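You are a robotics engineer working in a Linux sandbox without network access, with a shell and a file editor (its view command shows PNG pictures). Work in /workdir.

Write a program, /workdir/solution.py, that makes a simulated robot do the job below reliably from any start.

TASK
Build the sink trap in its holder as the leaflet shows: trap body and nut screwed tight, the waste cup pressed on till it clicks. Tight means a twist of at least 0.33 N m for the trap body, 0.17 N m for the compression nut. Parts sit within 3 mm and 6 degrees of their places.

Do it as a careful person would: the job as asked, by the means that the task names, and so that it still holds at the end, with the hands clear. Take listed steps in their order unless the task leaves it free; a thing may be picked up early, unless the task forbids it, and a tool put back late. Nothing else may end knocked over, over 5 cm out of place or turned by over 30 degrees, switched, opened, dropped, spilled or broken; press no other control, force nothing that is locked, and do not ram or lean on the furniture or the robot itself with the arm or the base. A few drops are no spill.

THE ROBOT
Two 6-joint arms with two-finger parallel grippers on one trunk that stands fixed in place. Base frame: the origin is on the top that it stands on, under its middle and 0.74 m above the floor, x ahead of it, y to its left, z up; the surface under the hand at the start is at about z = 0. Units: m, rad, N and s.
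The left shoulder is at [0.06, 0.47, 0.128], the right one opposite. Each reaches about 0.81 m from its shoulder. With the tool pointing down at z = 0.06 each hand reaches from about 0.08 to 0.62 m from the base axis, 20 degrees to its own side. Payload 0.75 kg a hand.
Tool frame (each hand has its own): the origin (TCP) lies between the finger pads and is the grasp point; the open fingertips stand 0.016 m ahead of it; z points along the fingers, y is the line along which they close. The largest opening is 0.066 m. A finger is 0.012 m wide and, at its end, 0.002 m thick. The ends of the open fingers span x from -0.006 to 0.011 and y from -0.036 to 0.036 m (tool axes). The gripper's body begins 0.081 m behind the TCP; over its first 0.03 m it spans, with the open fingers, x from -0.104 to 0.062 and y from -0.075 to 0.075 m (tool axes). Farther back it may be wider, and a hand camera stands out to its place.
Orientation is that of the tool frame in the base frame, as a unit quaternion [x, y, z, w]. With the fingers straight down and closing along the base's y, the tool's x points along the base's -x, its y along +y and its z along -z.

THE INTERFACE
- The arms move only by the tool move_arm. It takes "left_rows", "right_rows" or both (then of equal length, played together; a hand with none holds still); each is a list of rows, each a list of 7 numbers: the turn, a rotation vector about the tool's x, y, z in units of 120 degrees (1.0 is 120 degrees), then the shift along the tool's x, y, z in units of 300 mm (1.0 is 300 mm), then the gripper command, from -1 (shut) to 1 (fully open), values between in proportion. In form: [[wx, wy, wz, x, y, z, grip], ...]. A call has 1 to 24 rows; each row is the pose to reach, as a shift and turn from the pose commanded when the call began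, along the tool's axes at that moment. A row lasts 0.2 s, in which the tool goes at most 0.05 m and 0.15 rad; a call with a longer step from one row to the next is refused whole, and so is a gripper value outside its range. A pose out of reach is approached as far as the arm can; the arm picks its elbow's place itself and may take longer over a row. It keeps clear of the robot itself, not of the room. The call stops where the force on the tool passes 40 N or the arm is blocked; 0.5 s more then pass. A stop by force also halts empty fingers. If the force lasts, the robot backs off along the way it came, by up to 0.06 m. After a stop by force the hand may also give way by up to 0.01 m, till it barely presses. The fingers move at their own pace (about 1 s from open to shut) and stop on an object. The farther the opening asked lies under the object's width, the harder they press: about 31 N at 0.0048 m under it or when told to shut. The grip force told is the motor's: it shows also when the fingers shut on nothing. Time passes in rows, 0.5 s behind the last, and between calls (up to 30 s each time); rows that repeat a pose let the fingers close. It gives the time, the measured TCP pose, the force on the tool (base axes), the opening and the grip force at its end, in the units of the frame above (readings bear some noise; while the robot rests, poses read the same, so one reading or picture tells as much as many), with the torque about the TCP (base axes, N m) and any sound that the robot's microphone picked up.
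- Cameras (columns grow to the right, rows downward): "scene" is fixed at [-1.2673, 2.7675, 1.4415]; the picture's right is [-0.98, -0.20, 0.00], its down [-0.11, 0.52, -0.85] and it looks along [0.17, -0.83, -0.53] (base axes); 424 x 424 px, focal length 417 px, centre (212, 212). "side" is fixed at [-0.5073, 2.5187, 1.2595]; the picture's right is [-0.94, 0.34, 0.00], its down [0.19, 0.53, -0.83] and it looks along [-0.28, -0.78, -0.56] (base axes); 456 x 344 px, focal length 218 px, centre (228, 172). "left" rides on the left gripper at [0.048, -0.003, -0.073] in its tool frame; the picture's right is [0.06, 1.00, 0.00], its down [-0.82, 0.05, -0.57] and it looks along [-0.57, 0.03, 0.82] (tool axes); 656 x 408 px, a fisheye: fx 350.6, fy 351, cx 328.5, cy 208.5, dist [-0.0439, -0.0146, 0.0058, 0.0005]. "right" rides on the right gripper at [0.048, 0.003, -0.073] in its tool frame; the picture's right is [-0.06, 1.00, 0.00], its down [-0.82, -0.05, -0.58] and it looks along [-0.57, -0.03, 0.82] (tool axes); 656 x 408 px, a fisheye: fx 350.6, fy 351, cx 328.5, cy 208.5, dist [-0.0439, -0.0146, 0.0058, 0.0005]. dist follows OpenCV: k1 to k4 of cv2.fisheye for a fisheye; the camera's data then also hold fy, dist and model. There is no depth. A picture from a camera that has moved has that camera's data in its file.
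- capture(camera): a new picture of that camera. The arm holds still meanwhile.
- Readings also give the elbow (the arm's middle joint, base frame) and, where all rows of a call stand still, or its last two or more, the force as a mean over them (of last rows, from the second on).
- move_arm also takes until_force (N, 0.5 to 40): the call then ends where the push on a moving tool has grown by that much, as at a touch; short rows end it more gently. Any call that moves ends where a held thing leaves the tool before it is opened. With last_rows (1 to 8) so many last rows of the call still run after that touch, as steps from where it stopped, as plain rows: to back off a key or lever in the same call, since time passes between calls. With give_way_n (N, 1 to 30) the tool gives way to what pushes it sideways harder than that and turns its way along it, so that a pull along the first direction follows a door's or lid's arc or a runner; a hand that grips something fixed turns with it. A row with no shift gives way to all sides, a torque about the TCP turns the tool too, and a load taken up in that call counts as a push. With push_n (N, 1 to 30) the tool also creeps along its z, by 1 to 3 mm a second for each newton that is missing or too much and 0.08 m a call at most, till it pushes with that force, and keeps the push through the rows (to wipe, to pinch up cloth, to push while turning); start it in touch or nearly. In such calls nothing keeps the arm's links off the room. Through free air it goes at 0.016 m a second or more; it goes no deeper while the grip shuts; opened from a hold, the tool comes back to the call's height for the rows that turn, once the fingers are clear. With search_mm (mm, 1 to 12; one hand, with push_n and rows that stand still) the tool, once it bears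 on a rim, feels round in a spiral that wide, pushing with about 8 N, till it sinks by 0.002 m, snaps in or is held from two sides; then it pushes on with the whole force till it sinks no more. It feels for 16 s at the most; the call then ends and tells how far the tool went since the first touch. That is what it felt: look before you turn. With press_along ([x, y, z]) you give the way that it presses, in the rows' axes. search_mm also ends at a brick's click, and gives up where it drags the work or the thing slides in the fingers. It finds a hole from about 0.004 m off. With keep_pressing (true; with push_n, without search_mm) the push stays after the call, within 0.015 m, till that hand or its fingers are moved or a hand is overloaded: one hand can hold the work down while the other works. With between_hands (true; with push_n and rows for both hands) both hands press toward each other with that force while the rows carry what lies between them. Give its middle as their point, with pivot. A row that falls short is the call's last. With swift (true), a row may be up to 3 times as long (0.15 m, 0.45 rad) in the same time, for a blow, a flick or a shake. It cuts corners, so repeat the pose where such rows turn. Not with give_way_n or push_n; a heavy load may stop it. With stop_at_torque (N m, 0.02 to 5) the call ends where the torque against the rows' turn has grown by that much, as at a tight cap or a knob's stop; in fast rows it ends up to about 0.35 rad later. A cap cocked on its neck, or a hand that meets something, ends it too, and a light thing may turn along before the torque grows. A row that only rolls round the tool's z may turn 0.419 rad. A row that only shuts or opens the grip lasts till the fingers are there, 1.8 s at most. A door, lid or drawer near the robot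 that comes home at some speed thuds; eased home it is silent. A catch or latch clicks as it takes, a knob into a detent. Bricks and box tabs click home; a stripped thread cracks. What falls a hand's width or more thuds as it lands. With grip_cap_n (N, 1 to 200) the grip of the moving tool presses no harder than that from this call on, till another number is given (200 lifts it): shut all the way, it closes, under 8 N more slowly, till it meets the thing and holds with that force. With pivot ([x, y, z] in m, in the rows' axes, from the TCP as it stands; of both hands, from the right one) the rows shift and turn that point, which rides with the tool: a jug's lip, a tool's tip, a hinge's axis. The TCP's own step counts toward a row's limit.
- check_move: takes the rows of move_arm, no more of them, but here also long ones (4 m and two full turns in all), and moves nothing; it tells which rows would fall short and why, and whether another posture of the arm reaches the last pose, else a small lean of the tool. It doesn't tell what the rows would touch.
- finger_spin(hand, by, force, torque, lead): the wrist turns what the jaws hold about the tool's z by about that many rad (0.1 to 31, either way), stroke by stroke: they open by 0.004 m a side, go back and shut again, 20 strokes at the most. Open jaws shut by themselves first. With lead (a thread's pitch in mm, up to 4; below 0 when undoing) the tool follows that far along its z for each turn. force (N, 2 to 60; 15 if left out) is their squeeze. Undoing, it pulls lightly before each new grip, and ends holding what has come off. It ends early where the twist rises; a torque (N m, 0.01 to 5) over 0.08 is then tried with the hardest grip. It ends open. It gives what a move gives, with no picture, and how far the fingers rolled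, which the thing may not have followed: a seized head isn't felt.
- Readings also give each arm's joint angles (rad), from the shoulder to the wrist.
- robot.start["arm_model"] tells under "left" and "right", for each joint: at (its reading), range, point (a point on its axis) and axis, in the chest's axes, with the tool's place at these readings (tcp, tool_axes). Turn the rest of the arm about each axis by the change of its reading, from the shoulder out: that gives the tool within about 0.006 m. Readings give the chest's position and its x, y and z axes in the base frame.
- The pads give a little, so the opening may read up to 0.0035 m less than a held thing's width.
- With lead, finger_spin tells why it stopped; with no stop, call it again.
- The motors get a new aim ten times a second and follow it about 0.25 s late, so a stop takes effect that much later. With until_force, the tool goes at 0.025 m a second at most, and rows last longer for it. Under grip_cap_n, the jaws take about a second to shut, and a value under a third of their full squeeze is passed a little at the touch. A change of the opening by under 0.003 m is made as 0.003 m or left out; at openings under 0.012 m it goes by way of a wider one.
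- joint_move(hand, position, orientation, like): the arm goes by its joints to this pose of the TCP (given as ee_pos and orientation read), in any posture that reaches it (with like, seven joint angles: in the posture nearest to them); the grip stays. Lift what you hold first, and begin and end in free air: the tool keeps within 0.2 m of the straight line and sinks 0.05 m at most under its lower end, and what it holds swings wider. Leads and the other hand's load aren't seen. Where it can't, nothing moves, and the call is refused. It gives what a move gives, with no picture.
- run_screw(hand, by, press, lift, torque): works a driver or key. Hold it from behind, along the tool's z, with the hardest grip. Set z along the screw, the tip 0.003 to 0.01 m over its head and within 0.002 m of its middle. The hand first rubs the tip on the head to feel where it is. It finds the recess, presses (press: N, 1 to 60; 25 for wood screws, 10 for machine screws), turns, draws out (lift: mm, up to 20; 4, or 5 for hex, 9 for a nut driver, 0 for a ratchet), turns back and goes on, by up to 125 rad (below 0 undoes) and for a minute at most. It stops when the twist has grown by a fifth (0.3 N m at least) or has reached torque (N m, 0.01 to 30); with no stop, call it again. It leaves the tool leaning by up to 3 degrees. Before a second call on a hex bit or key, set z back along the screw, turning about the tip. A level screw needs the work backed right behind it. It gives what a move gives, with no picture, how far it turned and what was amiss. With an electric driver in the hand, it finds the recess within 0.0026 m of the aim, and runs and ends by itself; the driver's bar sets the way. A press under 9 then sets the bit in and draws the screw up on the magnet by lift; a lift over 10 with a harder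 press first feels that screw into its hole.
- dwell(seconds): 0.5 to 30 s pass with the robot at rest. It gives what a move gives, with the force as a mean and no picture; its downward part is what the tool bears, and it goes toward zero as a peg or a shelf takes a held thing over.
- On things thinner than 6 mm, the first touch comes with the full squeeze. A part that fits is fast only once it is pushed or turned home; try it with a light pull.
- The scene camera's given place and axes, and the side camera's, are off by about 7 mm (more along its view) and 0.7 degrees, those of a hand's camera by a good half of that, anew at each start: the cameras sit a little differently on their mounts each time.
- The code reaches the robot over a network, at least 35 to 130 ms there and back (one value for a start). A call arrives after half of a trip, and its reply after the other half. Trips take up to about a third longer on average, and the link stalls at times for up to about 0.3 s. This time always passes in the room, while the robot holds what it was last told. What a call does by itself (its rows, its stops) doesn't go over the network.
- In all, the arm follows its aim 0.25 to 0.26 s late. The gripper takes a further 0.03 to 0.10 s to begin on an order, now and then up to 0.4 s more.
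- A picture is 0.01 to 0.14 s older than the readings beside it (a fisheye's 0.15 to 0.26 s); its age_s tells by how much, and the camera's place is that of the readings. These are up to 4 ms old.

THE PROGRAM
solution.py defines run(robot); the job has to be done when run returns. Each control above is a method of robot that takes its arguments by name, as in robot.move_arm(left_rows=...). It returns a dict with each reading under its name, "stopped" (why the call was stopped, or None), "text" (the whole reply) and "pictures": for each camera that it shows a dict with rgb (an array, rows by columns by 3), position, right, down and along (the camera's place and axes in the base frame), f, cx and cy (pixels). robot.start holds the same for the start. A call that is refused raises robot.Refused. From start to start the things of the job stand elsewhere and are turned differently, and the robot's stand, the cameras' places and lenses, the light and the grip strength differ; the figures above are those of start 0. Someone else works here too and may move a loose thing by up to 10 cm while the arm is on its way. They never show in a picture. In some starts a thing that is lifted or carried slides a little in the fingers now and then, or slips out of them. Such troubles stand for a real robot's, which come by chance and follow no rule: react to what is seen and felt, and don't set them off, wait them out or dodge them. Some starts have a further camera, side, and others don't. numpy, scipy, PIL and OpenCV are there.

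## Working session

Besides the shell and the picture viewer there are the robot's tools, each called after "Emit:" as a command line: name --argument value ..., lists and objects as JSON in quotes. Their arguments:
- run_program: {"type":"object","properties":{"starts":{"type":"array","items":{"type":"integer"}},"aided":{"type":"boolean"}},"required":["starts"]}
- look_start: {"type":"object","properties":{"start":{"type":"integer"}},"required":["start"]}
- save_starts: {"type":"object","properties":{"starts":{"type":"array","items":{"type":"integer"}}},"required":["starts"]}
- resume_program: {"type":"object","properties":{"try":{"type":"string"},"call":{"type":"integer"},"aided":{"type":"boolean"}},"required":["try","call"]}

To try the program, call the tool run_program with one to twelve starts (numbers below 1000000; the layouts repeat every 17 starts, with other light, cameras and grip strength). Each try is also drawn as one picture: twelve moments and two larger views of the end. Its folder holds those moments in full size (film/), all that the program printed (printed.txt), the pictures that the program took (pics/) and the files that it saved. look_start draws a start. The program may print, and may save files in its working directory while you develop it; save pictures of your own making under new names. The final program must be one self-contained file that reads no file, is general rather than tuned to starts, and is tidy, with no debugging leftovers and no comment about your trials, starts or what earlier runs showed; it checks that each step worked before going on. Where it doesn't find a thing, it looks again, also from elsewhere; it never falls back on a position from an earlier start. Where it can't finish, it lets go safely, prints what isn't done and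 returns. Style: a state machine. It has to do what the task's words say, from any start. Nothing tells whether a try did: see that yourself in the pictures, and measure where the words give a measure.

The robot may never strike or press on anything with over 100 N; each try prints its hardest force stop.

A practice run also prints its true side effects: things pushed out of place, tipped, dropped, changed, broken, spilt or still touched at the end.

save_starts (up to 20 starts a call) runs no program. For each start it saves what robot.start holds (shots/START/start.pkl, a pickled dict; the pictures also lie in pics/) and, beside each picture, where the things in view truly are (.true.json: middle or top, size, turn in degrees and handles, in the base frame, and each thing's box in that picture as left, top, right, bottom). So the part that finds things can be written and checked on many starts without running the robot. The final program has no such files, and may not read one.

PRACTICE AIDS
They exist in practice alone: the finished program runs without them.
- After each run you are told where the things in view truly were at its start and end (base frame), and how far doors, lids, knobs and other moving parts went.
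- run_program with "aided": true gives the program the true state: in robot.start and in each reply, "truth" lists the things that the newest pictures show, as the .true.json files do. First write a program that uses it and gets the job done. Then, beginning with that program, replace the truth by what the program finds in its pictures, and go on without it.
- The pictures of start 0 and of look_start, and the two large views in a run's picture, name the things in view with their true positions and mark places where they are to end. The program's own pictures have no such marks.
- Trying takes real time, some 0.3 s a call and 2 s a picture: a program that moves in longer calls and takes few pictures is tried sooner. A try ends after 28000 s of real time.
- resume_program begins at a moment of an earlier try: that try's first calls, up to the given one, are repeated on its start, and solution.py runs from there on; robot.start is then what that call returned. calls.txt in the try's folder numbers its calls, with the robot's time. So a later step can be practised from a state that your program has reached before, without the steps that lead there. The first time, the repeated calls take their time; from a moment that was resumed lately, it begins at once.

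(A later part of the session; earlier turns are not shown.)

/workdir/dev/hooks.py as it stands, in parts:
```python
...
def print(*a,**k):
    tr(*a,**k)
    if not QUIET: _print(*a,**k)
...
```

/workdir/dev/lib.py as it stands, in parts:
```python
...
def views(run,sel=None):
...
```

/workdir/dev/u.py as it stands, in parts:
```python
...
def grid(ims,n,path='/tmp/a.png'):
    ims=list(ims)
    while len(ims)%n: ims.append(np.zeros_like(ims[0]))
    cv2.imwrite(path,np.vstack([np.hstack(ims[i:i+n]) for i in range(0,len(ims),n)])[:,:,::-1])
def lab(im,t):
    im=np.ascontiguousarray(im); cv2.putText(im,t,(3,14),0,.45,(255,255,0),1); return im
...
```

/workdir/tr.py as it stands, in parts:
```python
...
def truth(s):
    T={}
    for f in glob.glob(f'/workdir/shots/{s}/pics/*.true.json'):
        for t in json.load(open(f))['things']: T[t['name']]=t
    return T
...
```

```bash
cd /workdir; cat src/40_calib.py src/50_plan.py src/60_builder.py
```

```text
# ------------------------------------------------------------- calibration

def calibrate_mount(arm, views):
    """Finds the camera's place on the hand from the fingers, which stay sharp in the mean of all views."""
    view = views[0].from_hand()
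    view.picture = dict(view.picture, rgb=np.mean([other.picture["rgb"] for other in views], axis=0))
    view.gradients, view.free = {}, np.ones_like(view.free)
    fingers = Fingers(view.gap)
    pose, _ = best_shift(view, fingers, Pose(), lattice(*[12 * MM] * 3, step=MM), blur=3)
    found = fit([view], fingers, pose, doubt(5, 5, 0.5, 0.5), reaches=(8, 6, 4, 3, 2, 2))
    arm.seen_mount = found.pose.inverse() * arm.mount
    arm.errors[12:] = 0
    for other in views:
        other.update()
    return found


def rough_sightings(views):
    """Each view's best match for each shape, where several views roughly agree on its place."""
    sightings, places = [], {}
    for shape in (HOLDER, PIPE_SEAL, THRUST_RING, CATCHER, BOWL_SEAL, STRAINER, CUP, BOWL):
        hits = []
        for view in views:
            ahead = view.camera.p + 0.2 * view.camera.R[:, 2]
            spots, scores = search([view], shape, ahead, 0.22, shape.levels[0] * MM, cell=1.7 * MM)
            scores *= vacant(spots, shape, places)
            hits.append((view, spots[np.argmax(scores)], scores.max()))
        _, spots, scores = map(np.array, zip(*hits))
        near = norm(spots[:, None] - spots) < 0.05
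        agreed = near[np.argmax(near @ scores ** 4)]
        agreed &= scores > 0.6 * scores[agreed].max()
        places[shape] = Pose(spots[agreed].mean(axis=0))
        sightings += [(view, shape, view.project(spot + shape.crown))
                      for (view, spot, _), kept in zip(hits, agreed) if kept]
    return sightings, places


def fine_sightings(views, places, reaches):
    sightings = []
    for view in views:
        for shape, place in places.items():
            crown = place.outward(shape.crown)
            if norm(crown - view.camera.p) < 0.42 and view.shows(crown[None])[0]:
                found = fit([view], shape, place, doubt(5, 1, 0.01, 0.01), reaches, neighbours(shape, place, places))
                if found.support > 0.45 and found.count > 50:
                    sightings.append((view, shape, view.project(found.pose.outward(shape.crown))))
    return sightings


def adjust(arms, sightings, places, scatter):
    """Solves for the arms' errors and the shapes' places; returns the sightings' misses in pixels."""
    shapes = list(places)
    by_view = {}
    for view, shape, pixel in sightings:
        by_view.setdefault(view, []).append(np.r_[shapes.index(shape), pixel])
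    by_view = {view: np.array(rows) for view, rows in by_view.items()}
    crowns = np.array([shape.crown for shape in shapes])
    levels = np.array([np.mean(shape.levels) for shape in shapes]) * MM
    slack = np.array([np.std(shape.levels) + 0.3 for shape in shapes]) * MM

    def unpack(values):
        errors, feet = np.split(values, [len(arms) * len(Arm.SPREAD)])
        return dict(zip(arms, errors.reshape(len(arms), -1) * Arm.SPREAD)), feet.reshape(-1, 3) * 0.01

    def misses(values):
        errors, feet = unpack(values)
        return np.vstack([view.pixels(view.camera_for(errors[view.arm]).inward((feet + crowns)[rows[:, 0].astype(int)]))
                          - rows[:, 1:] for view, rows in by_view.items()])

    def residuals(values):
        miss = misses(values) / scatter
        size = norm(miss)[:, None] / 2 + 1e-9
        return np.r_[(miss * np.sqrt(np.log1p(size ** 2)) / size).ravel(),
                     values[:-3 * len(shapes)], (unpack(values)[1][:, 2] - levels) / slack, (values - first) / 100]

    first = np.concatenate([arm.errors / Arm.SPREAD for arm in arms] + [places[shape].p / 0.01 for shape in shapes])
    best = least_squares(residuals, first, ftol=1e-3, max_nfev=12).x
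    errors, feet = unpack(best)
    for arm in arms:
        arm.errors = errors[arm]
    for shape, foot in zip(shapes, feet):
        places[shape] = Pose(foot, places[shape].R)
    return norm(misses(best))


def calibrate(arms, views):
    """Calibrates the arms on the views; returns the places of the shapes that they show."""
    for arm in arms:
        calibrate_mount(arm, [view for view in views if view.arm is arm])
    sightings, places = rough_sightings(views)
    for scatter, reaches in ((3, (8, 5, 3, 2)), (1, (3, 2, 2)), (0.4, None)):
        misses = adjust(arms, sightings, places, scatter)
        for view in views:
            view.update()
        if scatter == 1:
            for shape in SHAPES:
                centre, span = (places[shape].p, 0.06) if shape in places else (TABLE_MIDDLE, TABLE_SPAN)
                found = find(views, shape, centre, span, places)
                print(shape.name, found and '%.2f'%found.support, end='; ')
                if found:
                    places[shape] = found.pose
        if reaches:
            sightings = fine_sightings(views, places, reaches)
    print(len(misses), np.percentile(misses, [50, 80, 100]))
    return places


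# ---------------------------------------------------------------- planning

@dataclass
class Step:
    """One picture of the leaflet.  Heights are those of the part's foot over the table, in mm."""

    shape: Shape
    onto: Shape         # the part whose rim it has to meet
    entry: float        # where it meets that rim
    seat: float         # where it ends
    width: float        # between the fingers
    tips: float         # the fingertips over its foot
    squeeze: float      # N
    wall: float = 0     # the radius at which a rubber ring is pinched
    torque: float = 0   # N m, if it is screwed
    press: float = 0    # N, if it is pressed on


STEPS = [
    Step(BOWL, HOLDER, entry=39, seat=25, width=48, tips=48, squeeze=25),
    Step(CATCHER, BOWL, entry=87, seat=41, width=13, tips=47, squeeze=20),
    Step(BOWL_SEAL, BOWL, entry=87, seat=71, width=4, tips=2, squeeze=15, wall=26.3),
    Step(BODY, BOWL, entry=87, seat=76, width=41, tips=56, squeeze=25, torque=0.45),
    Step(PIPE, BODY, entry=144, seat=114, width=32, tips=53, squeeze=20),
    Step(PIPE_SEAL, PIPE, entry=187, seat=144, width=4, tips=4, squeeze=15, wall=18.2),
    Step(THRUST_RING, PIPE, entry=187, seat=152, width=41, tips=-3, squeeze=15),
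    Step(NUT, PIPE, entry=187, seat=132, width=52, tips=8, squeeze=20, torque=0.25),
    Step(CUP, PIPE, entry=187, seat=169, width=59, tips=20, squeeze=25, press=25),
    Step(STRAINER, CUP, entry=212, seat=190, width=13, tips=20, squeeze=20),
]
FINGER_POINTS = np.array([(x, side * y, z) for side in (1, -1) for x, y, z in (
    (4, 2, 16), (14, 14, -12), (-11, 4, -12), (24, 35, -35), (-20, 6, -35), (24, 42, -60))]) * MM
HAND_POINTS = np.array([(x, y, z) for x in (-104, -70, -35, 0, 30, 62) for y in (-75, -38, 0, 38, 75)
                        for z in (-81, -125)] + [(55, y, -68) for y in (-20, 20)]
                       + [(x, 0, z) for x in (-45, 45) for z in (-160, -200)]) * MM


def grasp_pose(step, place, yaw, lean, side=1):
    axes = hand_axes(yaw, lean)
    tip = np.array([2 + 8 * np.sin(lean), side * step.wall, 16]) * MM
    return Pose(place.p + step.tips * MM * UP - axes @ tip, axes)


def clearance(pose, opening, places, but=None):
    """The hand's distance from the parts and from the unknown ground beyond them, where leaflet and basket stand."""
    hand = pose.outward(HAND_POINTS)
    points = np.vstack([hand, pose.outward(FINGER_POINTS + np.sign(FINGER_POINTS) * [0, opening / 2, 0])])
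    feet = np.array([place.p for place in places.values()])
    x, y, z = points.T
    gaps = [hand[:, 2] - 0.008,
            feet[:, 0].max() + 0.07 + 0.35 * z - x,
            np.maximum(y - feet[:, 1].min() + 0.07, z - 0.085),
            np.hypot(x - 0.03, y) - 0.06]
    for shape, place in places.items():
        if shape is not but:
            gaps.append(np.maximum(norm((points - place.p)[:, :2]) - shape.radius, z - place.p[2] - shape.height))
    return np.concatenate(gaps).min()


# ----------------------------------------------------------- state machine

SURVEY = [(0.27, 0.28, 0, -15), (0.30, 0.40, -60, -15), (0.30, 0.24, 70, -20), (0.24, 0.24, 100, -15),
          (0.28, 0.25, -90, 0), (0.22, 0.10, -20, -10)]


class Builder:
    def __init__(self, robot):
        self.robot = robot
        self.arms = [Arm(robot, name) for name in ("left", "right")]
        self.places = {}
        self.done = 0
        self.arm = None
        self.grasp = None
        self.held = None
        self.tight = False

    @property
    def step(self):
        return STEPS[self.done]

    @property
    def axis(self):
        return self.places[self.step.onto].p * [1, 1, 0]

    def run(self, state="survey"):
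        setbacks = 0
        while state and setbacks < 3:
            try:
                state = getattr(self, state)()
            except Setback as setback:
                print(setback)
                setbacks += 1
                self.arm.grip(WIDEST)
                state = "plan"

    def survey_poses(self, arm):
        return [Pose([x, arm.side * y, 0.2], hand_axes(arm.side * yaw * DEG, lean * DEG)) for x, y, yaw, lean in SURVEY]

    def park(self, arm):
        self.travel(arm, Pose([0.27, arm.side * 0.33, 0.2], hand_axes(-arm.side * 0.5, 0)))

    def travel(self, arm, goal, rest=0, height=0.125):
        here = arm.pose
        if norm((goal.p - here.p)[:2]) < 0.03:
            return arm.go(goal, rest=rest)
        height = max(height, here.p[2], goal.p[2])
        ways = [pose.raised(height - pose.p[2]) for pose in (here, goal) if height - pose.p[2] > 0.005]
        arm.go(*ways, goal, rest=rest)

    def survey(self):
        views = []
        for arm in self.arms:
            arm.go(self.survey_poses(arm)[0])
        for arm in self.arms:
            for pose in filter(arm.reaches, self.survey_poses(arm)):
                arm.go(pose, rest=2)
                views.append(arm.look())
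            spots, scores = max((search([view], HOLDER, TABLE_MIDDLE, 0.3, 0, 2 * MM) for view in views[-2:]),
                                key=lambda result: result[1].max())
            holder = spots[np.argmax(scores)] + HOLDER.crown
            for swing, least_lean, distance in ((-50, 0, 0.2), (0, 25, 0.27), (50, 0, 0.2), (0, -15, 0.17)):
                poses = [arm.aimed_at(holder, distance, arm.bearing(holder) + swing * DEG, lean * DEG)
                         for lean in range(least_lean, 50, 5)]
                poses = [pose.raised(max(0.12 - pose.p[2], 0)) for pose in poses]
                for pose in [pose for pose in poses if arm.reaches(pose, 0.005)][:1]:
                    arm.go(pose, rest=2)
                    views.append(arm.look())
            self.park(arm)
        self.places = calibrate(self.arms, views)
        return "plan"

    def plan(self):
        step = self.step
        place = self.places[step.shape]
        options = []
        for arm in self.arms:
            for lean in np.arange(0, 46, 5) * DEG:
                over = grasp_pose(step, Pose(self.axis).raised((step.entry + 25) * MM), arm.bearing(self.axis), lean)
                if not arm.reaches(over, 0.002):
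                    continue
                for swing in np.arange(-135, 136, 15) * DEG:
                    grasp = grasp_pose(step, place, arm.bearing(place.p) + swing, lean)
                    if arm.reaches(grasp, 0.01) and arm.reaches(grasp.raised(over.p[2] - grasp.p[2] + 0.04), 0.005):
                        room = clearance(grasp, WIDEST, self.places, step.shape)
                        cost = lean + 0.1 * abs(swing) + 40 * max(0.025 - room, 0)
                        if step.wall:
                            cost += abs(grasp.R[0, 1]) ** 4
                        options.append((cost, arm, grasp, room, lean, swing))
        _, arm, self.grasp, *info = min(options, key=lambda option: option[0])
        print('plan', step.shape.name, arm.name, np.array(info) / [MM, DEG, DEG])
        if self.arm not in (None, arm):
            self.park(self.arm)
        self.arm = arm
        return "pick"

    def pick(self):
        step, arm, shape = self.step, self.arm, self.step.shape
        place = self.places[shape]
        depth = shape.height - step.tips * MM
        views = []
        if shape is BOWL:
            for swing in (-30, 30):
                self.travel(arm, arm.aimed_at(place.p + 0.05 * UP, 0.17, arm.bearing(place.p) + swing * DEG, 20 * DEG), rest=2)
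                views.append(arm.look())
            place = fit(views, shape, best_turn(views, shape, place), doubt(2, 1, 0.01, 5)).pose
        self.travel(arm, self.grasp.raised(depth + 0.02), rest=2)
        view = arm.look()
        found = fit([view], shape, place, doubt(3, 0.5, 0.01, 0.01), reaches=(10, 6, 4, 3, 2, 2))
        print('pick', found.support, (found.pose.p - self.places[shape].p) / MM, found.pose.yaw / DEG)
        self.grasp = self.grasp.shifted(found.pose.p - self.places[shape].p)
        place = self.places[shape] = found.pose
        arm.opening = min(WIDEST, (step.width + 10) * MM)
        arm.lower(self.grasp, stride=5 * MM)
        arm.grip(0, step.squeeze)
        print('gap', arm.gap, arm.read("grasp_force"))
        self.held = arm.pose.inverse() * place
        arm.lift(0.008, self.held)
        arm.go(self.grasp.raised(0.03), stride=0.01, rest=2)
        self.measure()
        return "carry"

    def measure(self):
        arm, shape = self.arm, self.step.shape
        view = arm.look()
        found = find_in_hand(view, shape, self.held)
        print('held', arm.gap, round(found.support, 2), found.pose.twist_from(self.held) / doubt(1, 1, 1, 1))
        if found.support > 0.3:
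            self.held = found.pose
        return view

    def carry(self):
        step, arm = self.step, self.arm
        yaw = heading(self.grasp.R[:, 1]) - np.pi / 2
        swing = arm.bearing(self.axis) - yaw
        if step.shape is BOWL:
            swing += wrap(self.places[HOLDER].yaw - self.places[BOWL].yaw - swing, 60 * DEG)
        goal = Pose(self.axis + step.entry * MM * UP, about_z(self.places[step.shape].yaw + swing))
        over = goal.raised(0.025) * self.held.inverse()
        self.travel(arm, over, rest=2, height=0.11 + step.tips * MM)
        view = self.measure()
        found = fit([view], step.onto, self.places[step.onto], doubt(3, 3, 0.01, 0.01), reaches=(12, 8, 5, 3, 2, 2),
                    screens=[(step.shape, arm.pose * self.held)])
        print('target', round(found.support, 2), found.count, (found.pose.p - self.places[step.onto].p) / MM)
        self.goal = Pose(self.axis + step.entry * MM * UP, goal.R)
        return "set"

    def set(self):
        step, arm = self.step, self.arm
        arm.lower(self.goal.raised(0.002), self.held, stride=2.5 * MM)
        self.measure()
        seat = self.goal.raised((-step.tips if step.wall else step.seat - step.entry - min(step.tips - 1, 0)) * MM)
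        left = arm.lower(seat, self.held, gain=0.2, most=9)
        print('left', left / MM)
        self.measure()
        return "press" if step.press else "release"

    def release(self):
        step, arm = self.step, self.arm
        arm.grip(min(WIDEST, (step.width + 10) * MM))
        top = max(step.entry * MM, step.seat * MM + step.shape.height)
        arm.go(arm.pose.raised(top + 0.045 - arm.pose.p[2]), stride=0.015)
        arm.opening = WIDEST
        views = []
        place = Pose(self.axis + step.seat * MM * UP, self.goal.R)
        top = place.p + step.shape.crown
        for swing in (-25, 25):
            poses = [arm.aimed_at(top + 0.025 * UP, 0.16, arm.bearing(top) + swing * DEG, lean * DEG) for lean in range(10, 50, 5)]
            arm.go(next(filter(arm.reaches, poses)), rest=2)
            views.append(arm.look())
        screens = neighbours(step.shape, place, self.places)
        place = best_turn(views, step.shape, place, screens)
        place = max((place.raised(rise * MM) for rise in range(-10, 20, 2)), key=lambda pose: contrast(views, step.shape, pose, 2, screens))
        found = fit(views, step.shape, place, doubt(3, 3, 0.01, 0.01), screens=screens)
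        print('check', round(found.support, 2), (found.pose.p - self.axis) / MM)
        self.places[step.shape] = found.pose
        if step.torque and not self.tight:
            return "screw"
        self.tight = False
        self.done += 1
        return "plan" if self.done < len(STEPS) else None

    def screw(self):
        step, place = self.step, self.places[self.step.shape]
        options = []
        for arm in self.arms:
            for lean in np.arange(0, 31, 5) * DEG:
                for half in (96, 72, 48, 32):
                    yaws = arm.bearing(place.p) - np.arange(-half, half + 1, 8) * DEG
                    poses = [grasp_pose(step, place, yaw, lean) for yaw in yaws]
                    if all(arm.reaches(pose.raised(0.01), 0.003) and clearance(pose, WIDEST, {HOLDER: self.places[HOLDER], **{s: p for s, p in self.places.items() if p.p[2] < 0.02}}) > 0 for pose in poses):
                        options.append((lean / DEG - half / 5 - (arm is self.arm), arm, poses))
        _, arm, poses = min(options, key=lambda option: option[0])
        print('screw', arm.name, _, len(poses))
        if arm is not self.arm:
            self.park(self.arm)
        self.arm = arm
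        self.travel(arm, poses[0].raised(0.05))
        arm.opening = wide = min(WIDEST, (step.width + 12) * MM)
        arm.lower(poses[0], stride=5 * MM)
        sunk = 0
        for stroke in range(14):
            arm.grip(0, 8)
            trim = arm.command.twist_from(arm.reading_for(poses[0].raised(-sunk)))
            sinks = np.minimum(sunk + np.arange(len(poses)) * 3 * MM / 45, place.p[2] - step.seat * MM + MM)
            rows = [arm.reading_for(pose.raised(-sink)).nudged(trim) for pose, sink in zip(poses, sinks)]
            stopped = arm.play(rows[1:], stop_at_torque=0.12)
            sunk = sinks[-1]
            tr('stroke', arm.pose.p[2], arm.joints[5] / DEG, arm.read("wrist_force"), arm.read("wrist_torque"), arm.gap)
            arm.look()
            if stopped:
                break
            arm.grip(wide)
            arm.play([arm.reading_for(pose.raised(-sunk)).nudged(trim) for pose in poses[::-1]])
        arm.grip(0, 25)
        for _ in range(20):
            arm.play([arm.command * Pose(R=about_z(2 * DEG))])
            tr('tighten', arm.joints[5] / DEG, arm.read("wrist_torque"))
            if arm.read("wrist_torque")[2] > step.torque + 0.05:
                break
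        self.tight = True
        return "release"

    def press(self):
        arm = self.arm
        goal = (arm.pose * self.held).raised(-0.02)
        arm.lower(goal, self.held, stride=2 * MM, gain=0.3, most=30)
        arm.look()
        while arm.push > 3:
            arm.step(goal, self.held, -3 * MM, 0.3)
        return "release"


def run(robot):
    Builder(robot).run()
```

```bash
cd /workdir; cat dev/hooks.py mk.py t.sh dev/lib.py dev/show.py; cat tr.py; ls dev runs runs/018_start0 runs/018_start0/ck
```

```text
# ======== dev hooks
import pickle,os,sys,traceback
np.set_printoptions(precision=2,suppress=True,linewidth=200)
_BY={s.name:s for s in SHAPES}
def _enc(x):
    if isinstance(x,Pose): return ('#P',x.p,x.R)
    if isinstance(x,Shape): return ('#S',x.name)
    if isinstance(x,Arm): return ('#A',x.name)
    if isinstance(x,dict): return ('#D',[(_enc(k),_enc(v)) for k,v in x.items()])
    if isinstance(x,(list,tuple)): return ('#L',[_enc(v) for v in x])
    if isinstance(x,View): return None
    return x
def _dec(x,A):
    if not isinstance(x,tuple): return x
    return {'#P':lambda:Pose(x[1],x[2]),'#S':lambda:_BY[x[1]],'#A':lambda:A[x[1]],'#D':lambda:{_dec(k,A):_dec(v,A) for k,v in x[1]},'#L':lambda:[_dec(v,A) for v in x[1]]}[x[0]]()
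_TR=open('trace.txt','w'); _print=print
def tr(*a,**k): _print(*a,file=_TR,flush=True,**k)
def print(*a,**k):
    tr(*a,**k)
    if not QUIET: _print(*a,**k)
class _Proxy:
    def __init__(s,r,n,start): s.r=r; s.n=n; s.start=start; s.truth=None; s.clock=0
    def __getattr__(s,k):
        f=getattr(s.r,k)
        if k=='Refused': return f
        def g(**kw):
            s.n+=1; rep=f(**kw); s.clock=rep.get('clock',s.clock)
            if k=='capture': s.truth=rep.get('truth')
            else:
                extra=[l for l in rep['text'].split('\n') if not l.startswith(('left','right','clock','chest'))]
                if extra: tr('   #%d %s:'%(s.n,k),' | '.join(extra)[:600])
            rep.pop('truth',None)
            return rep
        return g
def run(robot):
    ck=pickle.load(open(RESUME,'rb')) if RESUME else None
    start=ck['start'] if ck else {k:v for k,v in robot.start.items() if k!='pictures'}
    if not ck: start['pictures']={h:{k:v for k,v in robot.start['pictures'][h].items() if k!='rgb'} for h in('left','right')}
    rb=_Proxy(robot,ck['n'] if ck else 0,start); B=Builder(rb); A={a.name:a for a in B.arms}; tag=['']
    os.makedirs('ck',exist_ok=True); VF=open('views.pkl','wb')
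    def dump(): return dict(n=rb.n,start=start,B={k:_enc(v) for k,v in B.__dict__.items() if k!='robot' and not callable(v)},A={h:{k:_enc(v) for k,v in a.__dict__.items() if k!='robot'} for h,a in A.items()})
    if ck:
        for k,v in ck['B'].items(): setattr(B,k,_dec(v,A))
        for h in A:
            for k,v in ck['A'][h].items(): setattr(A[h],k,_dec(v,A))
    look,step=Arm.look,Arm.step
    def look2(a):
        v=look(a); pickle.dump(dict(dump(),tag=tag[0],arm=a.name,pic=v.picture,truth=rb.truth),VF); VF.flush()
        if rb.truth and B.done<len(STEPS) and B.places:
            tr('   view',rb.n,[(t['name'][-6:],t['centre'][:2],t['foot_top_z'],t['tilt'],t.get('yaw')) for t in rb.truth if t['name'] in(B.step.shape.name,B.step.onto.name)])
        else: tr('   view',rb.n)
        return v
    def step2(a,goal,frame,*r,**k):
        e=step(a,goal,frame,*r,**k); tr('      s',rb.n,(e/MM).round(1),((a.pose*frame).twist_from(goal)[3:]/DEG).round(1),a.read('wrist_force')); return e
    Arm.look,Arm.step=look2,step2
    class Stop(BaseException): pass
    def wrapst(name):
        f=getattr(B,name)
        def g():
            tag[0]=f'{B.done}{name}'; tr(f'== {tag[0]} call {rb.n} t {rb.clock}')
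            pickle.dump(dict(dump(),state=name),open(f'ck/{rb.n}_{tag[0]}.pkl','wb'))
            if tag[0]==STOP: raise Stop()
            return f()
        g.__name__=name; setattr(B,name,g)
    for name in STATES: wrapst(name)
    try:
        if 'experiment' in globals(): experiment(B,rb)
        elif ck: B.run(ck['state'])
        else: B.run()
    except Stop: pass
    except Exception: _print(traceback.format_exc()[-400:]); tr(traceback.format_exc())
    _print('END',tag[0],rb.n)
#!/usr/bin/env python3
# usage: mk.py [from=RUN:tag] [stop=tag] [exp=file] [loud=1] | final
import sys,glob,re
o=dict(a.split('=') if '=' in a else (a,1) for a in sys.argv[1:])
src=''.join(open(f).read() for f in sorted(glob.glob('/workdir/src/*.py')))
if 'final' not in o:
    res=None
    if 'from' in o:
        r,t=o['from'].split(':')
        if t.isdigit():
            import pickle
            d=glob.glob(f'/workdir/runs/{r}*/')[0]; f=open(d+'views.pkl','rb')
            while (v:=pickle.load(f))['n']!=int(t): pass
            pickle.dump(dict(v,state=o.get('state')),open(f'/workdir/dev/ck_{r}_{t}.pkl','wb'))
        c=[f'/workdir/dev/ck_{r}_{t}.pkl'] if t.isdigit() else sorted(glob.glob(f'/workdir/runs/{r}*/ck/*_{t}.pkl')+glob.glob(f'/workdir/runs/{r}*/ck/{t}.pkl'),key=lambda p:int(p.split('/')[-1].split('_')[0])); res=c[0]; print('resume',res)
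    B=src[src.index('class Builder'):]
    states=sorted(set(n for n in re.findall(r'"(\w+)"',B) if f'    def {n}(self):' in B))
    src+=f"\nRESUME={res!r}; STOP={o.get('stop')!r}; STATES={states}; QUIET={'loud' not in o}\n"+open('/workdir/dev/hooks.py').read()
    if 'exp' in o: src+=open(o['exp']).read()
else:
    src=''.join(l for l in src.splitlines(True) if not l.strip().startswith('tr('))
compile(src,'s','exec'); open('/workdir/solution.py','w').write(src)
#!/bin/bash
# t.sh RUN [keep last n step lines] : trace with runs of step lines cut
python3 - "$@" <<'P'
import sys,glob
n=int(sys.argv[2]) if len(sys.argv)>2 else 1
for f in sorted(glob.glob(f'/workdir/runs/{sys.argv[1]}*/trace.txt')):
    buf=[]
    for l in list(open(f))+['']:
        if l.startswith('      s '): buf.append(l.strip()); continue
        for b in buf[-n:] if n else []: print('  ',' '.join(b.split()))
        buf=[]; print(l.rstrip()[:330].replace(', ',',').replace('0.','.'))
P
import glob,time
from u import *
exec(compile(''.join(open(f).read() for f in sorted(glob.glob('/workdir/src/*.py'))),'src','exec'))
open('/tmp/src.py','w').write(''.join(open(f).read() for f in sorted(glob.glob('/workdir/src/*.py'))))
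class Rb:
    def __init__(s,st): s.start=st
BY={s.name:s for s in SHAPES}
def tfoot(t):
    o=np.r_[t['centre'][:2],t['foot_top_z'][0]]
    if t['name']=='trap body': o=o-about_z(np.radians(t['yaw']))@[.01,0,0]
    return Pose(o,about_z(t['yaw']*DEG))
def survey(path):
    st,L=pickle.load(open(path,'rb')); rb=Rb(st); A={h:Arm(rb,h) for h in('left','right')}; V=[]
    for tag,h,rep,p,tr in L:
        A[h].reply=rep; V.append(View(A[h],p))
    return A,V
def over(v,items,k=2,mask=True):
    im=cv2.resize(v.picture['rgb'].astype(np.uint8),None,fx=k,fy=k,interpolation=cv2.INTER_CUBIC)
    if mask:
        cs,_=cv2.findContours(cv2.resize(v.free,None,fx=k,fy=k),cv2.RETR_LIST,cv2.CHAIN_APPROX_NONE); cv2.drawContours(im,cs,-1,(0,255,255))
    for sh,po in items:
        P,N=v.outline(sh,po,[i for i in items if i[0] is not sh and hasattr(i[0],'hides')])
        o,w=v.match(sh.tint,P,N,2); w=w/(1+(1.25*o)**2)
        for u,ww in zip(v.project(P),w): cv2.circle(im,tuple(np.round((u+.5)*k-.5).astype(int).tolist()),1 if k>1 else 0,(0,255,0) if ww>.5 else (255,0,255),-1)
    return im
SURV=sorted(glob.glob('/workdir/runs/00[89]_*/log.pkl'))
def _dec(x,A):
    if not isinstance(x,tuple): return x
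    return {'#P':lambda:Pose(x[1],x[2]),'#S':lambda:BY[x[1]],'#A':lambda:A[x[1]],'#D':lambda:{_dec(k,A):_dec(v,A) for k,v in x[1]},'#L':lambda:[_dec(v,A) for v in x[1]]}[x[0]]()
def restore(ck):
    B=Builder(Rb(ck['start'])); A={a.name:a for a in B.arms}
    for k,v in ck['B'].items():
        try: setattr(B,k,_dec(v,A))
        except AttributeError: pass
    for h in A:
        for k,v in ck['A'][h].items(): setattr(A[h],k,_dec(v,A))
    return B,A
def views(run,sel=None):
    out=[]
    for path in sorted(glob.glob(f'/workdir/runs/{run}*/views.pkl')):
        f=open(path,'rb')
        while 1:
            try: d=pickle.load(f)
            except EOFError: break
            if sel and not (sel(d) if callable(sel) else d['n'] in sel or d['tag'] in sel): continue
            B,A=restore(d); v=View(A[d['arm']],d['pic']); v.B=B; v.n=d['n']; v.tag=d['tag']; v.run=path.split('/')[-2]; v.T={t['name']:t for t in d['truth'] or []}; out.append(v)
    return out
# show.py RUN n|tag ... [raw] [k=..] [c=cols] [full]
from lib import *
a=sys.argv[2:]; o=dict(x.split('=') for x in a if '=' in x); k=float(o.get('k',1))
sel=[int(x) if x.isdigit() else x for x in a]
for x in a:
    if '-' in x: sel+=list(range(int(x.split('-')[0]),int(x.split('-')[1])+1))
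ims=[]
for v in views(sys.argv[1],sel):
    P=dict(v.B.places)
    if v.B.held is not None and v.B.done<len(STEPS) and v.arm.opening<.01: P[v.B.step.shape]=v.arm.pose*v.B.held
    im=over(v,[] if 'raw' in a else list(P.items()),k,mask=False)[::-1,::-1]
    if 'full' not in a: im=im[:,int(130*k):int(526*k)]
    ims.append(lab(im,f'{v.n} {v.tag}'))
grid(ims,int(o.get('c',min(len(ims),1990//ims[0].shape[1]))))
import json,glob,pickle,numpy as np
from scipy.spatial.transform import Rotation as Ro
def truth(s):
    T={}
    for f in glob.glob(f'/workdir/shots/{s}/pics/*.true.json'):
        for t in json.load(open(f))['things']: T[t['name']]=t
    return T
if __name__=='__main__':
  A=[truth(s) for s in range(17)]
  names=sorted(set(n for T in A for n in T))
  print(names)
  for n in names:
    print(n, A[0].get(n,{}).get('size'))
    print('   ',' '.join(f"({T[n]['centre'][0]:.2f},{T[n]['centre'][1]:.2f},{T[n]['foot_top_z'][0]*1000:.0f},{T[n]['yaw']:.0f})" if n in T and 'yaw' in T[n] else '-' for T in A))
    print('   ',set(str(T[n].get('size')) for T in A if n in T))
  print([ (s,t) for s,T in enumerate(A) for t in T.values() if 'size' not in t][:3])
  for s in range(17):
    d=pickle.load(open(f'shots/{s}/start.pkl','rb'))
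    o=[]
    for h in ('left','right'):
        p=d['pictures'][h]; R=Ro.from_quat(d[h+'_orientation']).as_matrix()
        o+=[np.round(d[h+'_ee_pos'],2),(R.T@(p['position']-d[h+'_ee_pos'])).round(3),(R.T@p['along']).round(2)]
    print(s,*o,p['f'],p['cx'],p['cy'],len(d['pictures']))
dev:
ba.py
base0.py
c1.py
c2.py
c3.py
c4.py
ck_016_206.pkl
ck_016_269.pkl
e1.py
e2.py
e3.py
f1.py
f2.py
g1.py
hooks.py
k0.py
lib.py
poses2.pkl
show.py
survey_run.py
t1.py
t2.py
t3.py
u.py
v1.py
z1.py

runs:
002_start3
003_start0
004_start0
005_start0
006_start0
007_start0
008_start1
008_start2
008_start4
008_start6
009_start20
009_start25
009_start26
009_start27
009_start28
009_start32
010_start0
010_start1
011_start0
012_start0
013_start0
014_start0
015_start0
016_start0
017_start0
018_start0

runs/018_start0:
calls.txt
ck
film
film.png
pics
printed.txt
solution.py
trace.txt
views.pkl

runs/018_start0/ck:
206_3release.pkl
212_3screw.pkl
270_3release.pkl
276_4plan.pkl
277_4pick.pkl
297_4carry.pkl
299_4set.pkl
326_4release.pkl
332_5pick.pkl
332_5plan.pkl
348_5carry.pkl
350_5set.pkl
369_5release.pkl
375_6pick.pkl
375_6plan.pkl
392_6carry.pkl
394_6pick.pkl
394_6plan.pkl
411_6pick.pkl
411_6plan.pkl
427_6carry.pkl
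429_6set.pkl
445_6release.pkl
451_7pick.pkl
451_7plan.pkl
469_7carry.pkl
471_7set.pkl
499_7release.pkl
505_7screw.pkl
554_7release.pkl
560_8plan.pkl
561_8pick.pkl
579_8carry.pkl
581_8set.pkl
603_8press.pkl
631_8release.pkl
637_9pick.pkl
637_9plan.pkl
656_9carry.pkl
658_9set.pkl
682_9release.pkl
```

```bash
cd /workdir/dev; cat u.py; python3 show.py 018 460-700 k=1.25 c=4; ls /workdir/pics | head; python3 -c "
from lib import *
for v in views('018'): print(v.n,v.tag,v.arm.name,end='; ')"
```

```text
import pickle,cv2,numpy as np,sys,glob,json,os
sys.path.insert(0,'/workdir');sys.path.insert(0,'/workdir/dev')
from tr import truth
from scipy.spatial.transform import Rotation as Ro
from scipy.optimize import least_squares
np.set_printoptions(precision=4,suppress=True,linewidth=200)
def load(run): return pickle.load(open(glob.glob(f'/workdir/runs/{int(run):03d}_*/log.pkl')[0],'rb'))
def pic(r): return list(r['pictures'].values())[0]
def grid(ims,n,path='/tmp/a.png'):
    ims=list(ims)
    while len(ims)%n: ims.append(np.zeros_like(ims[0]))
    cv2.imwrite(path,np.vstack([np.hstack(ims[i:i+n]) for i in range(0,len(ims),n)])[:,:,::-1])
def lab(im,t):
    im=np.ascontiguousarray(im); cv2.putText(im,t,(3,14),0,.45,(255,255,0),1); return im
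def plot(series,w=480,h=320,title=''):
    im=np.full((h,w,3),255,np.uint8); A=np.vstack([np.c_[x,y] for x,y in series]); lo,hi=A.min(0),A.max(0); d=np.maximum(hi-lo,1e-9)
    C=[(220,0,0),(0,140,0),(0,0,230),(200,120,0),(150,0,150),(0,150,150)]
    f=lambda P:np.round(np.c_[45+(P[:,0]-lo[0])/d[0]*(w-55),h-20-(P[:,1]-lo[1])/d[1]*(h-45)]).astype(np.int32)
    for t in np.linspace(0,1,5):
        p=f(np.array([lo+d*t]))[0].tolist(); cv2.line(im,(45,p[1]),(w,p[1]),(225,225,225)); cv2.line(im,(p[0],20),(p[0],h-20),(225,225,225))
        cv2.putText(im,'%.4g'%(lo+d*t)[1],(0,p[1]+4),0,.38,(0,0,0)); cv2.putText(im,'%.4g'%(lo+d*t)[0],(p[0]-25,h-5),0,.38,(0,0,0))
    for i,(x,y) in enumerate(series):
        P=f(np.c_[x,y]); cv2.polylines(im,[P],False,C[i%6],1,cv2.LINE_AA); [cv2.circle(im,tuple(p.tolist()),2,C[i%6],-1) for p in P]
    cv2.putText(im,title,(50,14),0,.45,(0,0,0)); return im
210 3release left; 212 3release left; 225 3screw left; 231 3screw left; 237 3screw left; 243 3screw left; 249 3screw left; 274 3release left; 276 3release left; 279 4pick right; 297 4pick right; 299 4carry right; 305 4set right; 326 4set right; 330 4release right; 332 4release right; 334 5pick right; 348 5pick right; 350 5carry right; 360 5set right; 369 5set right; 373 5release right; 375 5release right; 377 6pick right; 392 6pick right; 396 6pick right; 413 6pick right; 427 6pick right; 429 6carry right; 437 6set right; 445 6set right; 449 6release right; 451 6release right; 454 7pick right; 469 7pick right; 471 7carry right; 478 7set right; 499 7set right; 503 7release right; 505 7release right; 524 7screw left; 530 7screw left; 536 7screw left; 542 7screw left; 548 7screw left; 558 7release left; 560 7release left; 563 8pick right; 579 8pick right; 581 8carry right; 591 8set right; 603 8set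 right; 628 8press right; 635 8release right; 637 8release right; 640 9pick right; 656 9pick right; 658 9carry right; 660 9set right; 682 9set right; 686 9release right; 688 9release right; 
```

View /tmp/a.png

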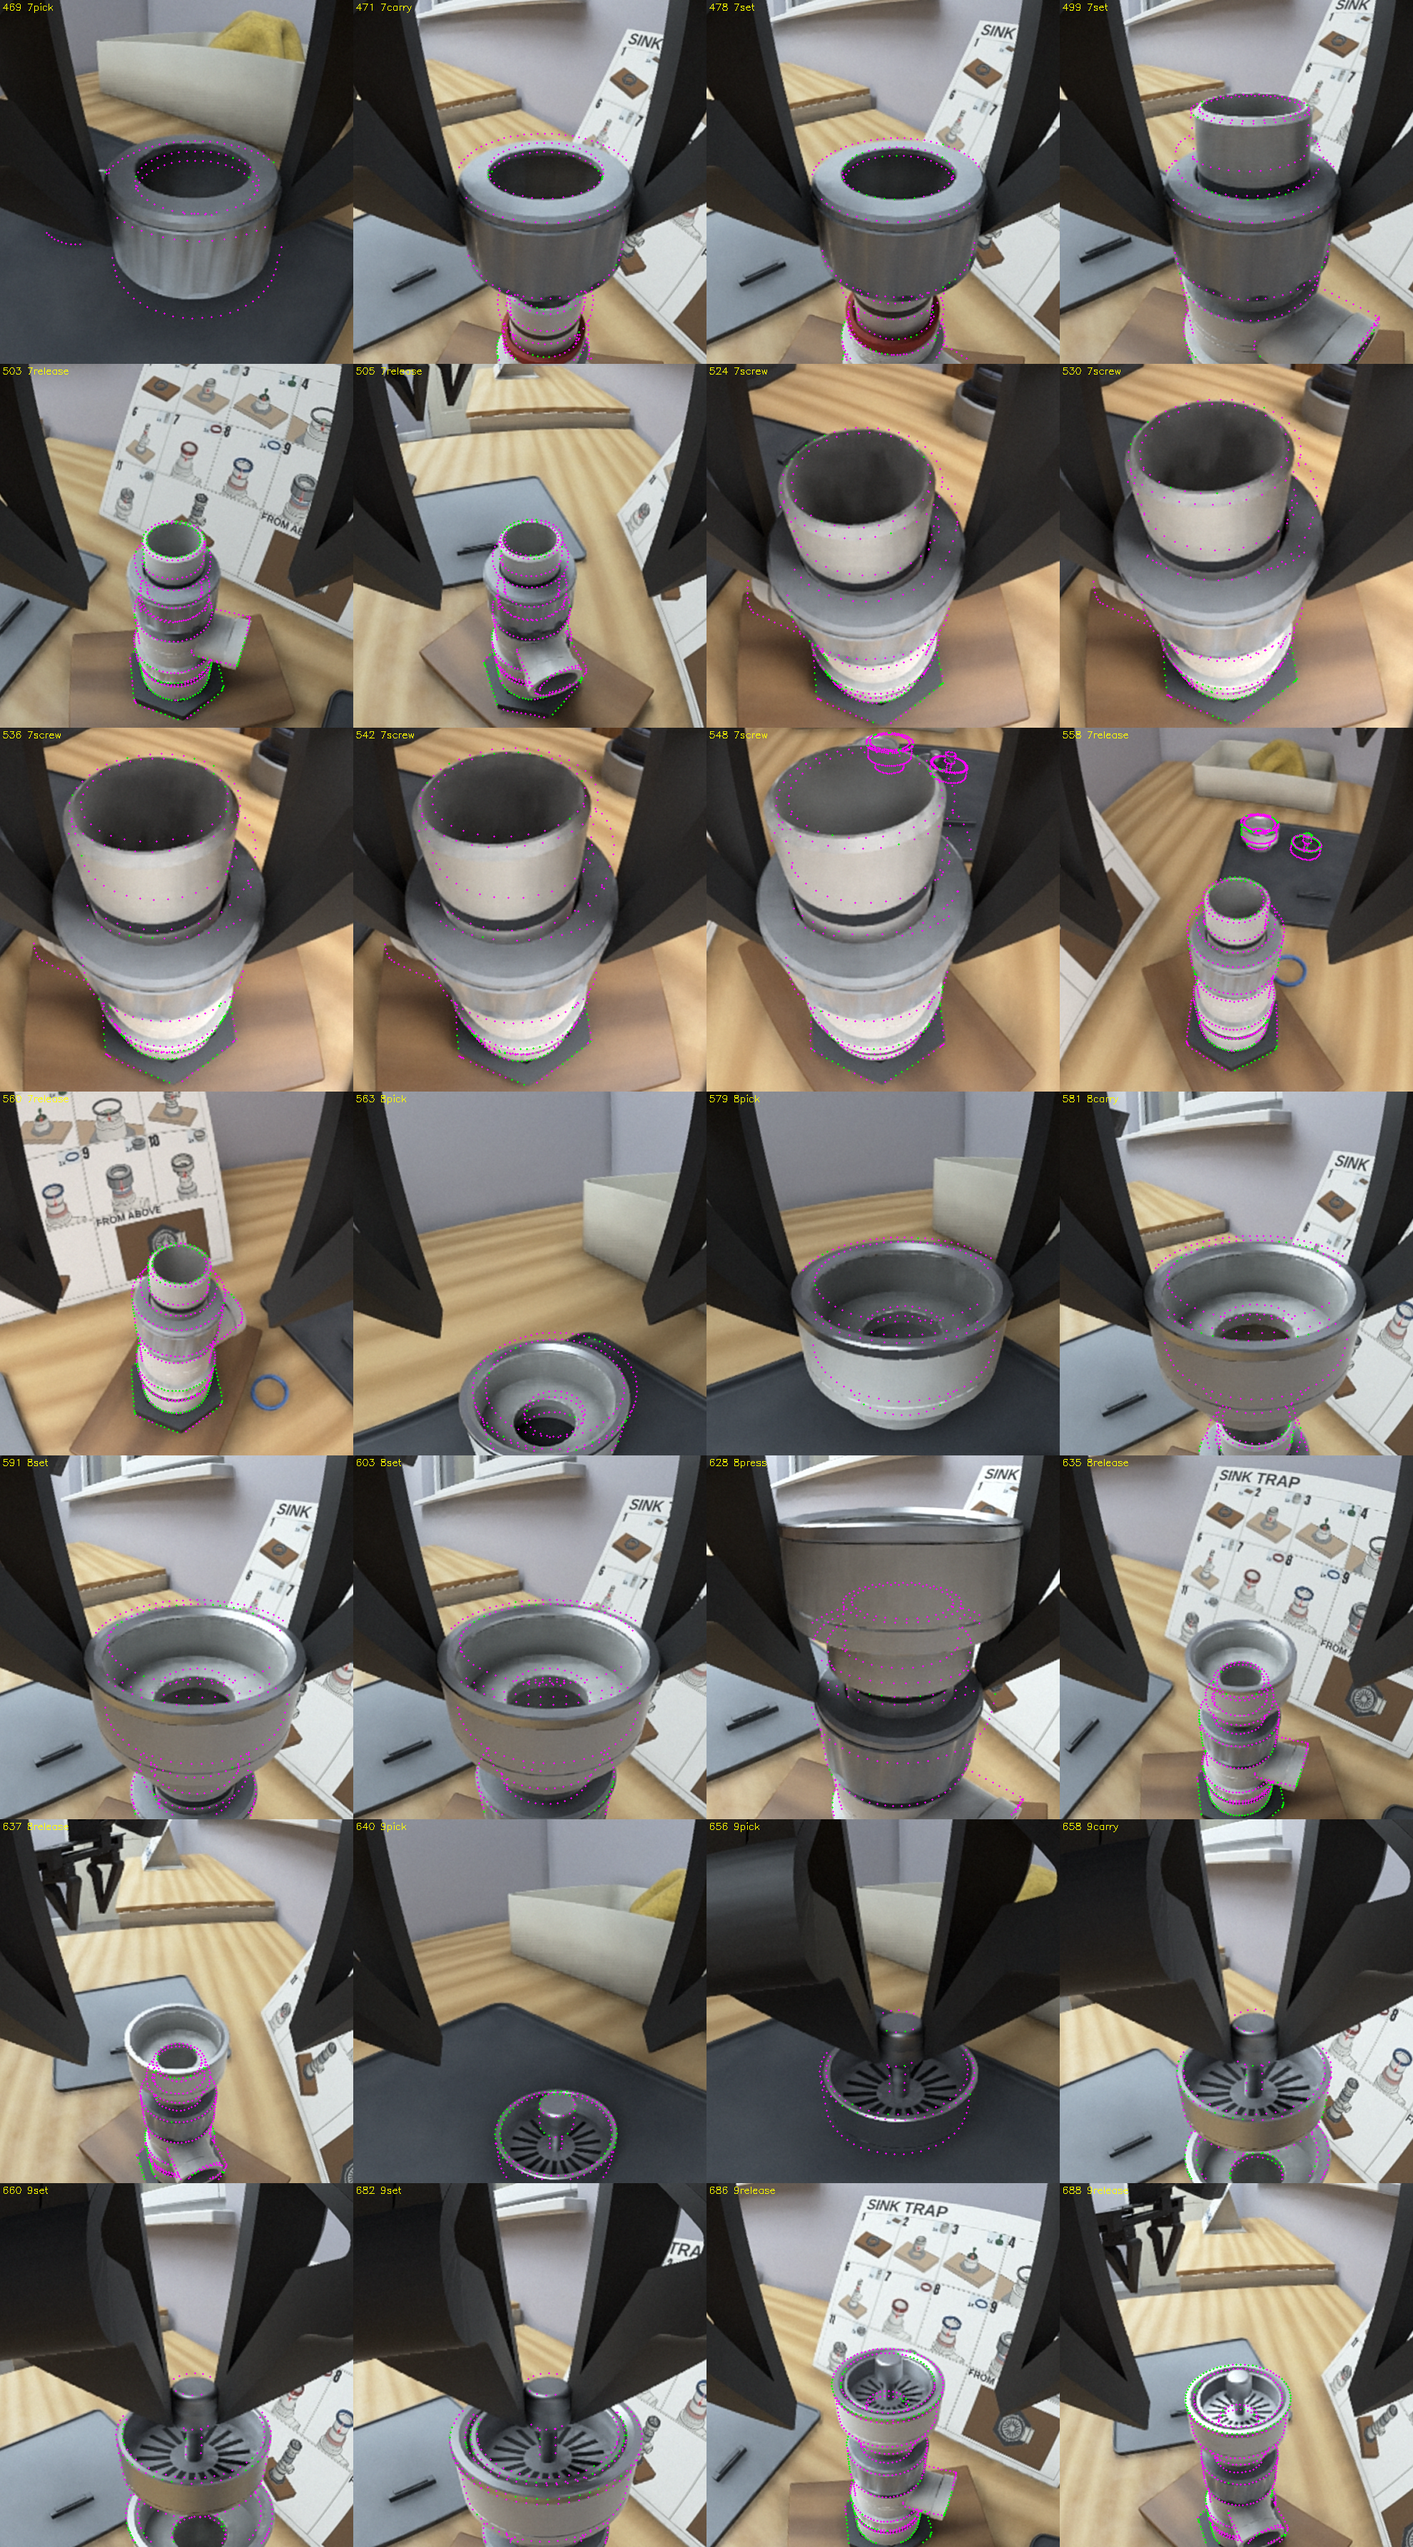

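View /workdir/runs/018_start0/film.png

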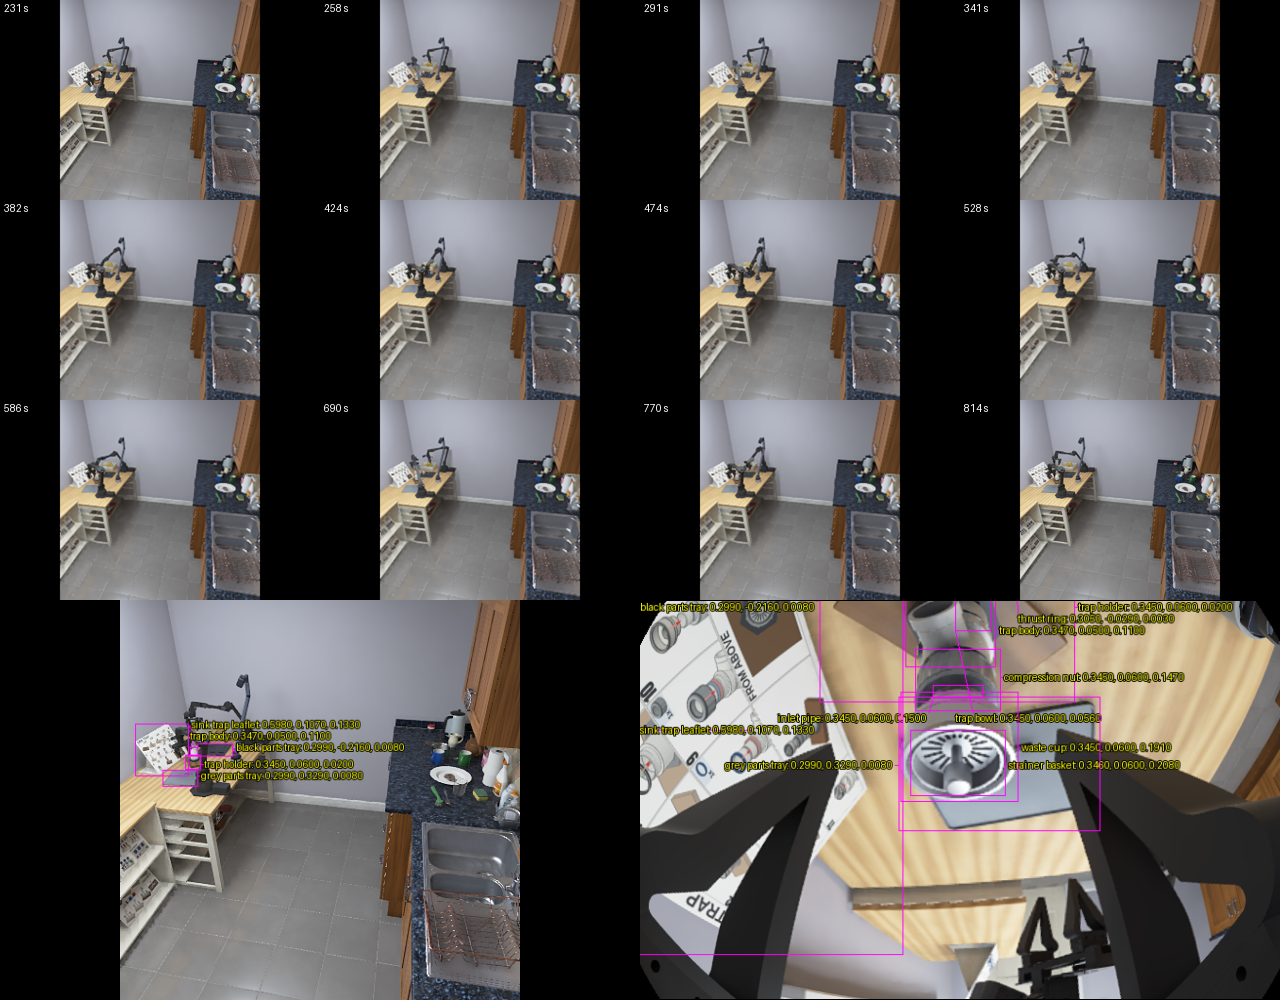

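```bash
cd /workdir/dev; python3 -c "
from lib import *
T=truth(0)
for n,t in T.items(): print(n,t['size'],end='; ')
ims=[]
for v in views('018',[469,478,579,591,628,658]):
    im=v.picture['rgb'].astype(np.uint8)[::-1,::-1][130:408,170:490]
    im=(255*(im/255.)**.75).astype(np.uint8)
    ims.append(lab(cv2.resize(im,None,fx=2,fy=2,interpolation=cv2.INTER_CUBIC),str(v.n)))
grid(ims,3)
"
```

```text
trap holder [0.2, 0.12, 0.039]; trap bowl [0.058, 0.058, 0.062]; sediment catcher [0.039, 0.039, 0.059]; bowl seal [0.057, 0.057, 0.005]; inlet pipe [0.032, 0.032, 0.073]; pipe seal [0.041, 0.041, 0.008]; thrust ring [0.041, 0.041, 0.005]; strainer basket [0.048, 0.048, 0.031]; trap body [0.078, 0.058, 0.068]; compression nut [0.052, 0.052, 0.028]; waste cup [0.059, 0.059, 0.039]; grey parts tray [0.24, 0.26, 0.015]; black parts tray [0.24, 0.26, 0.015]; sink trap leaflet [0.42, 0.193, 0.265]; 
```

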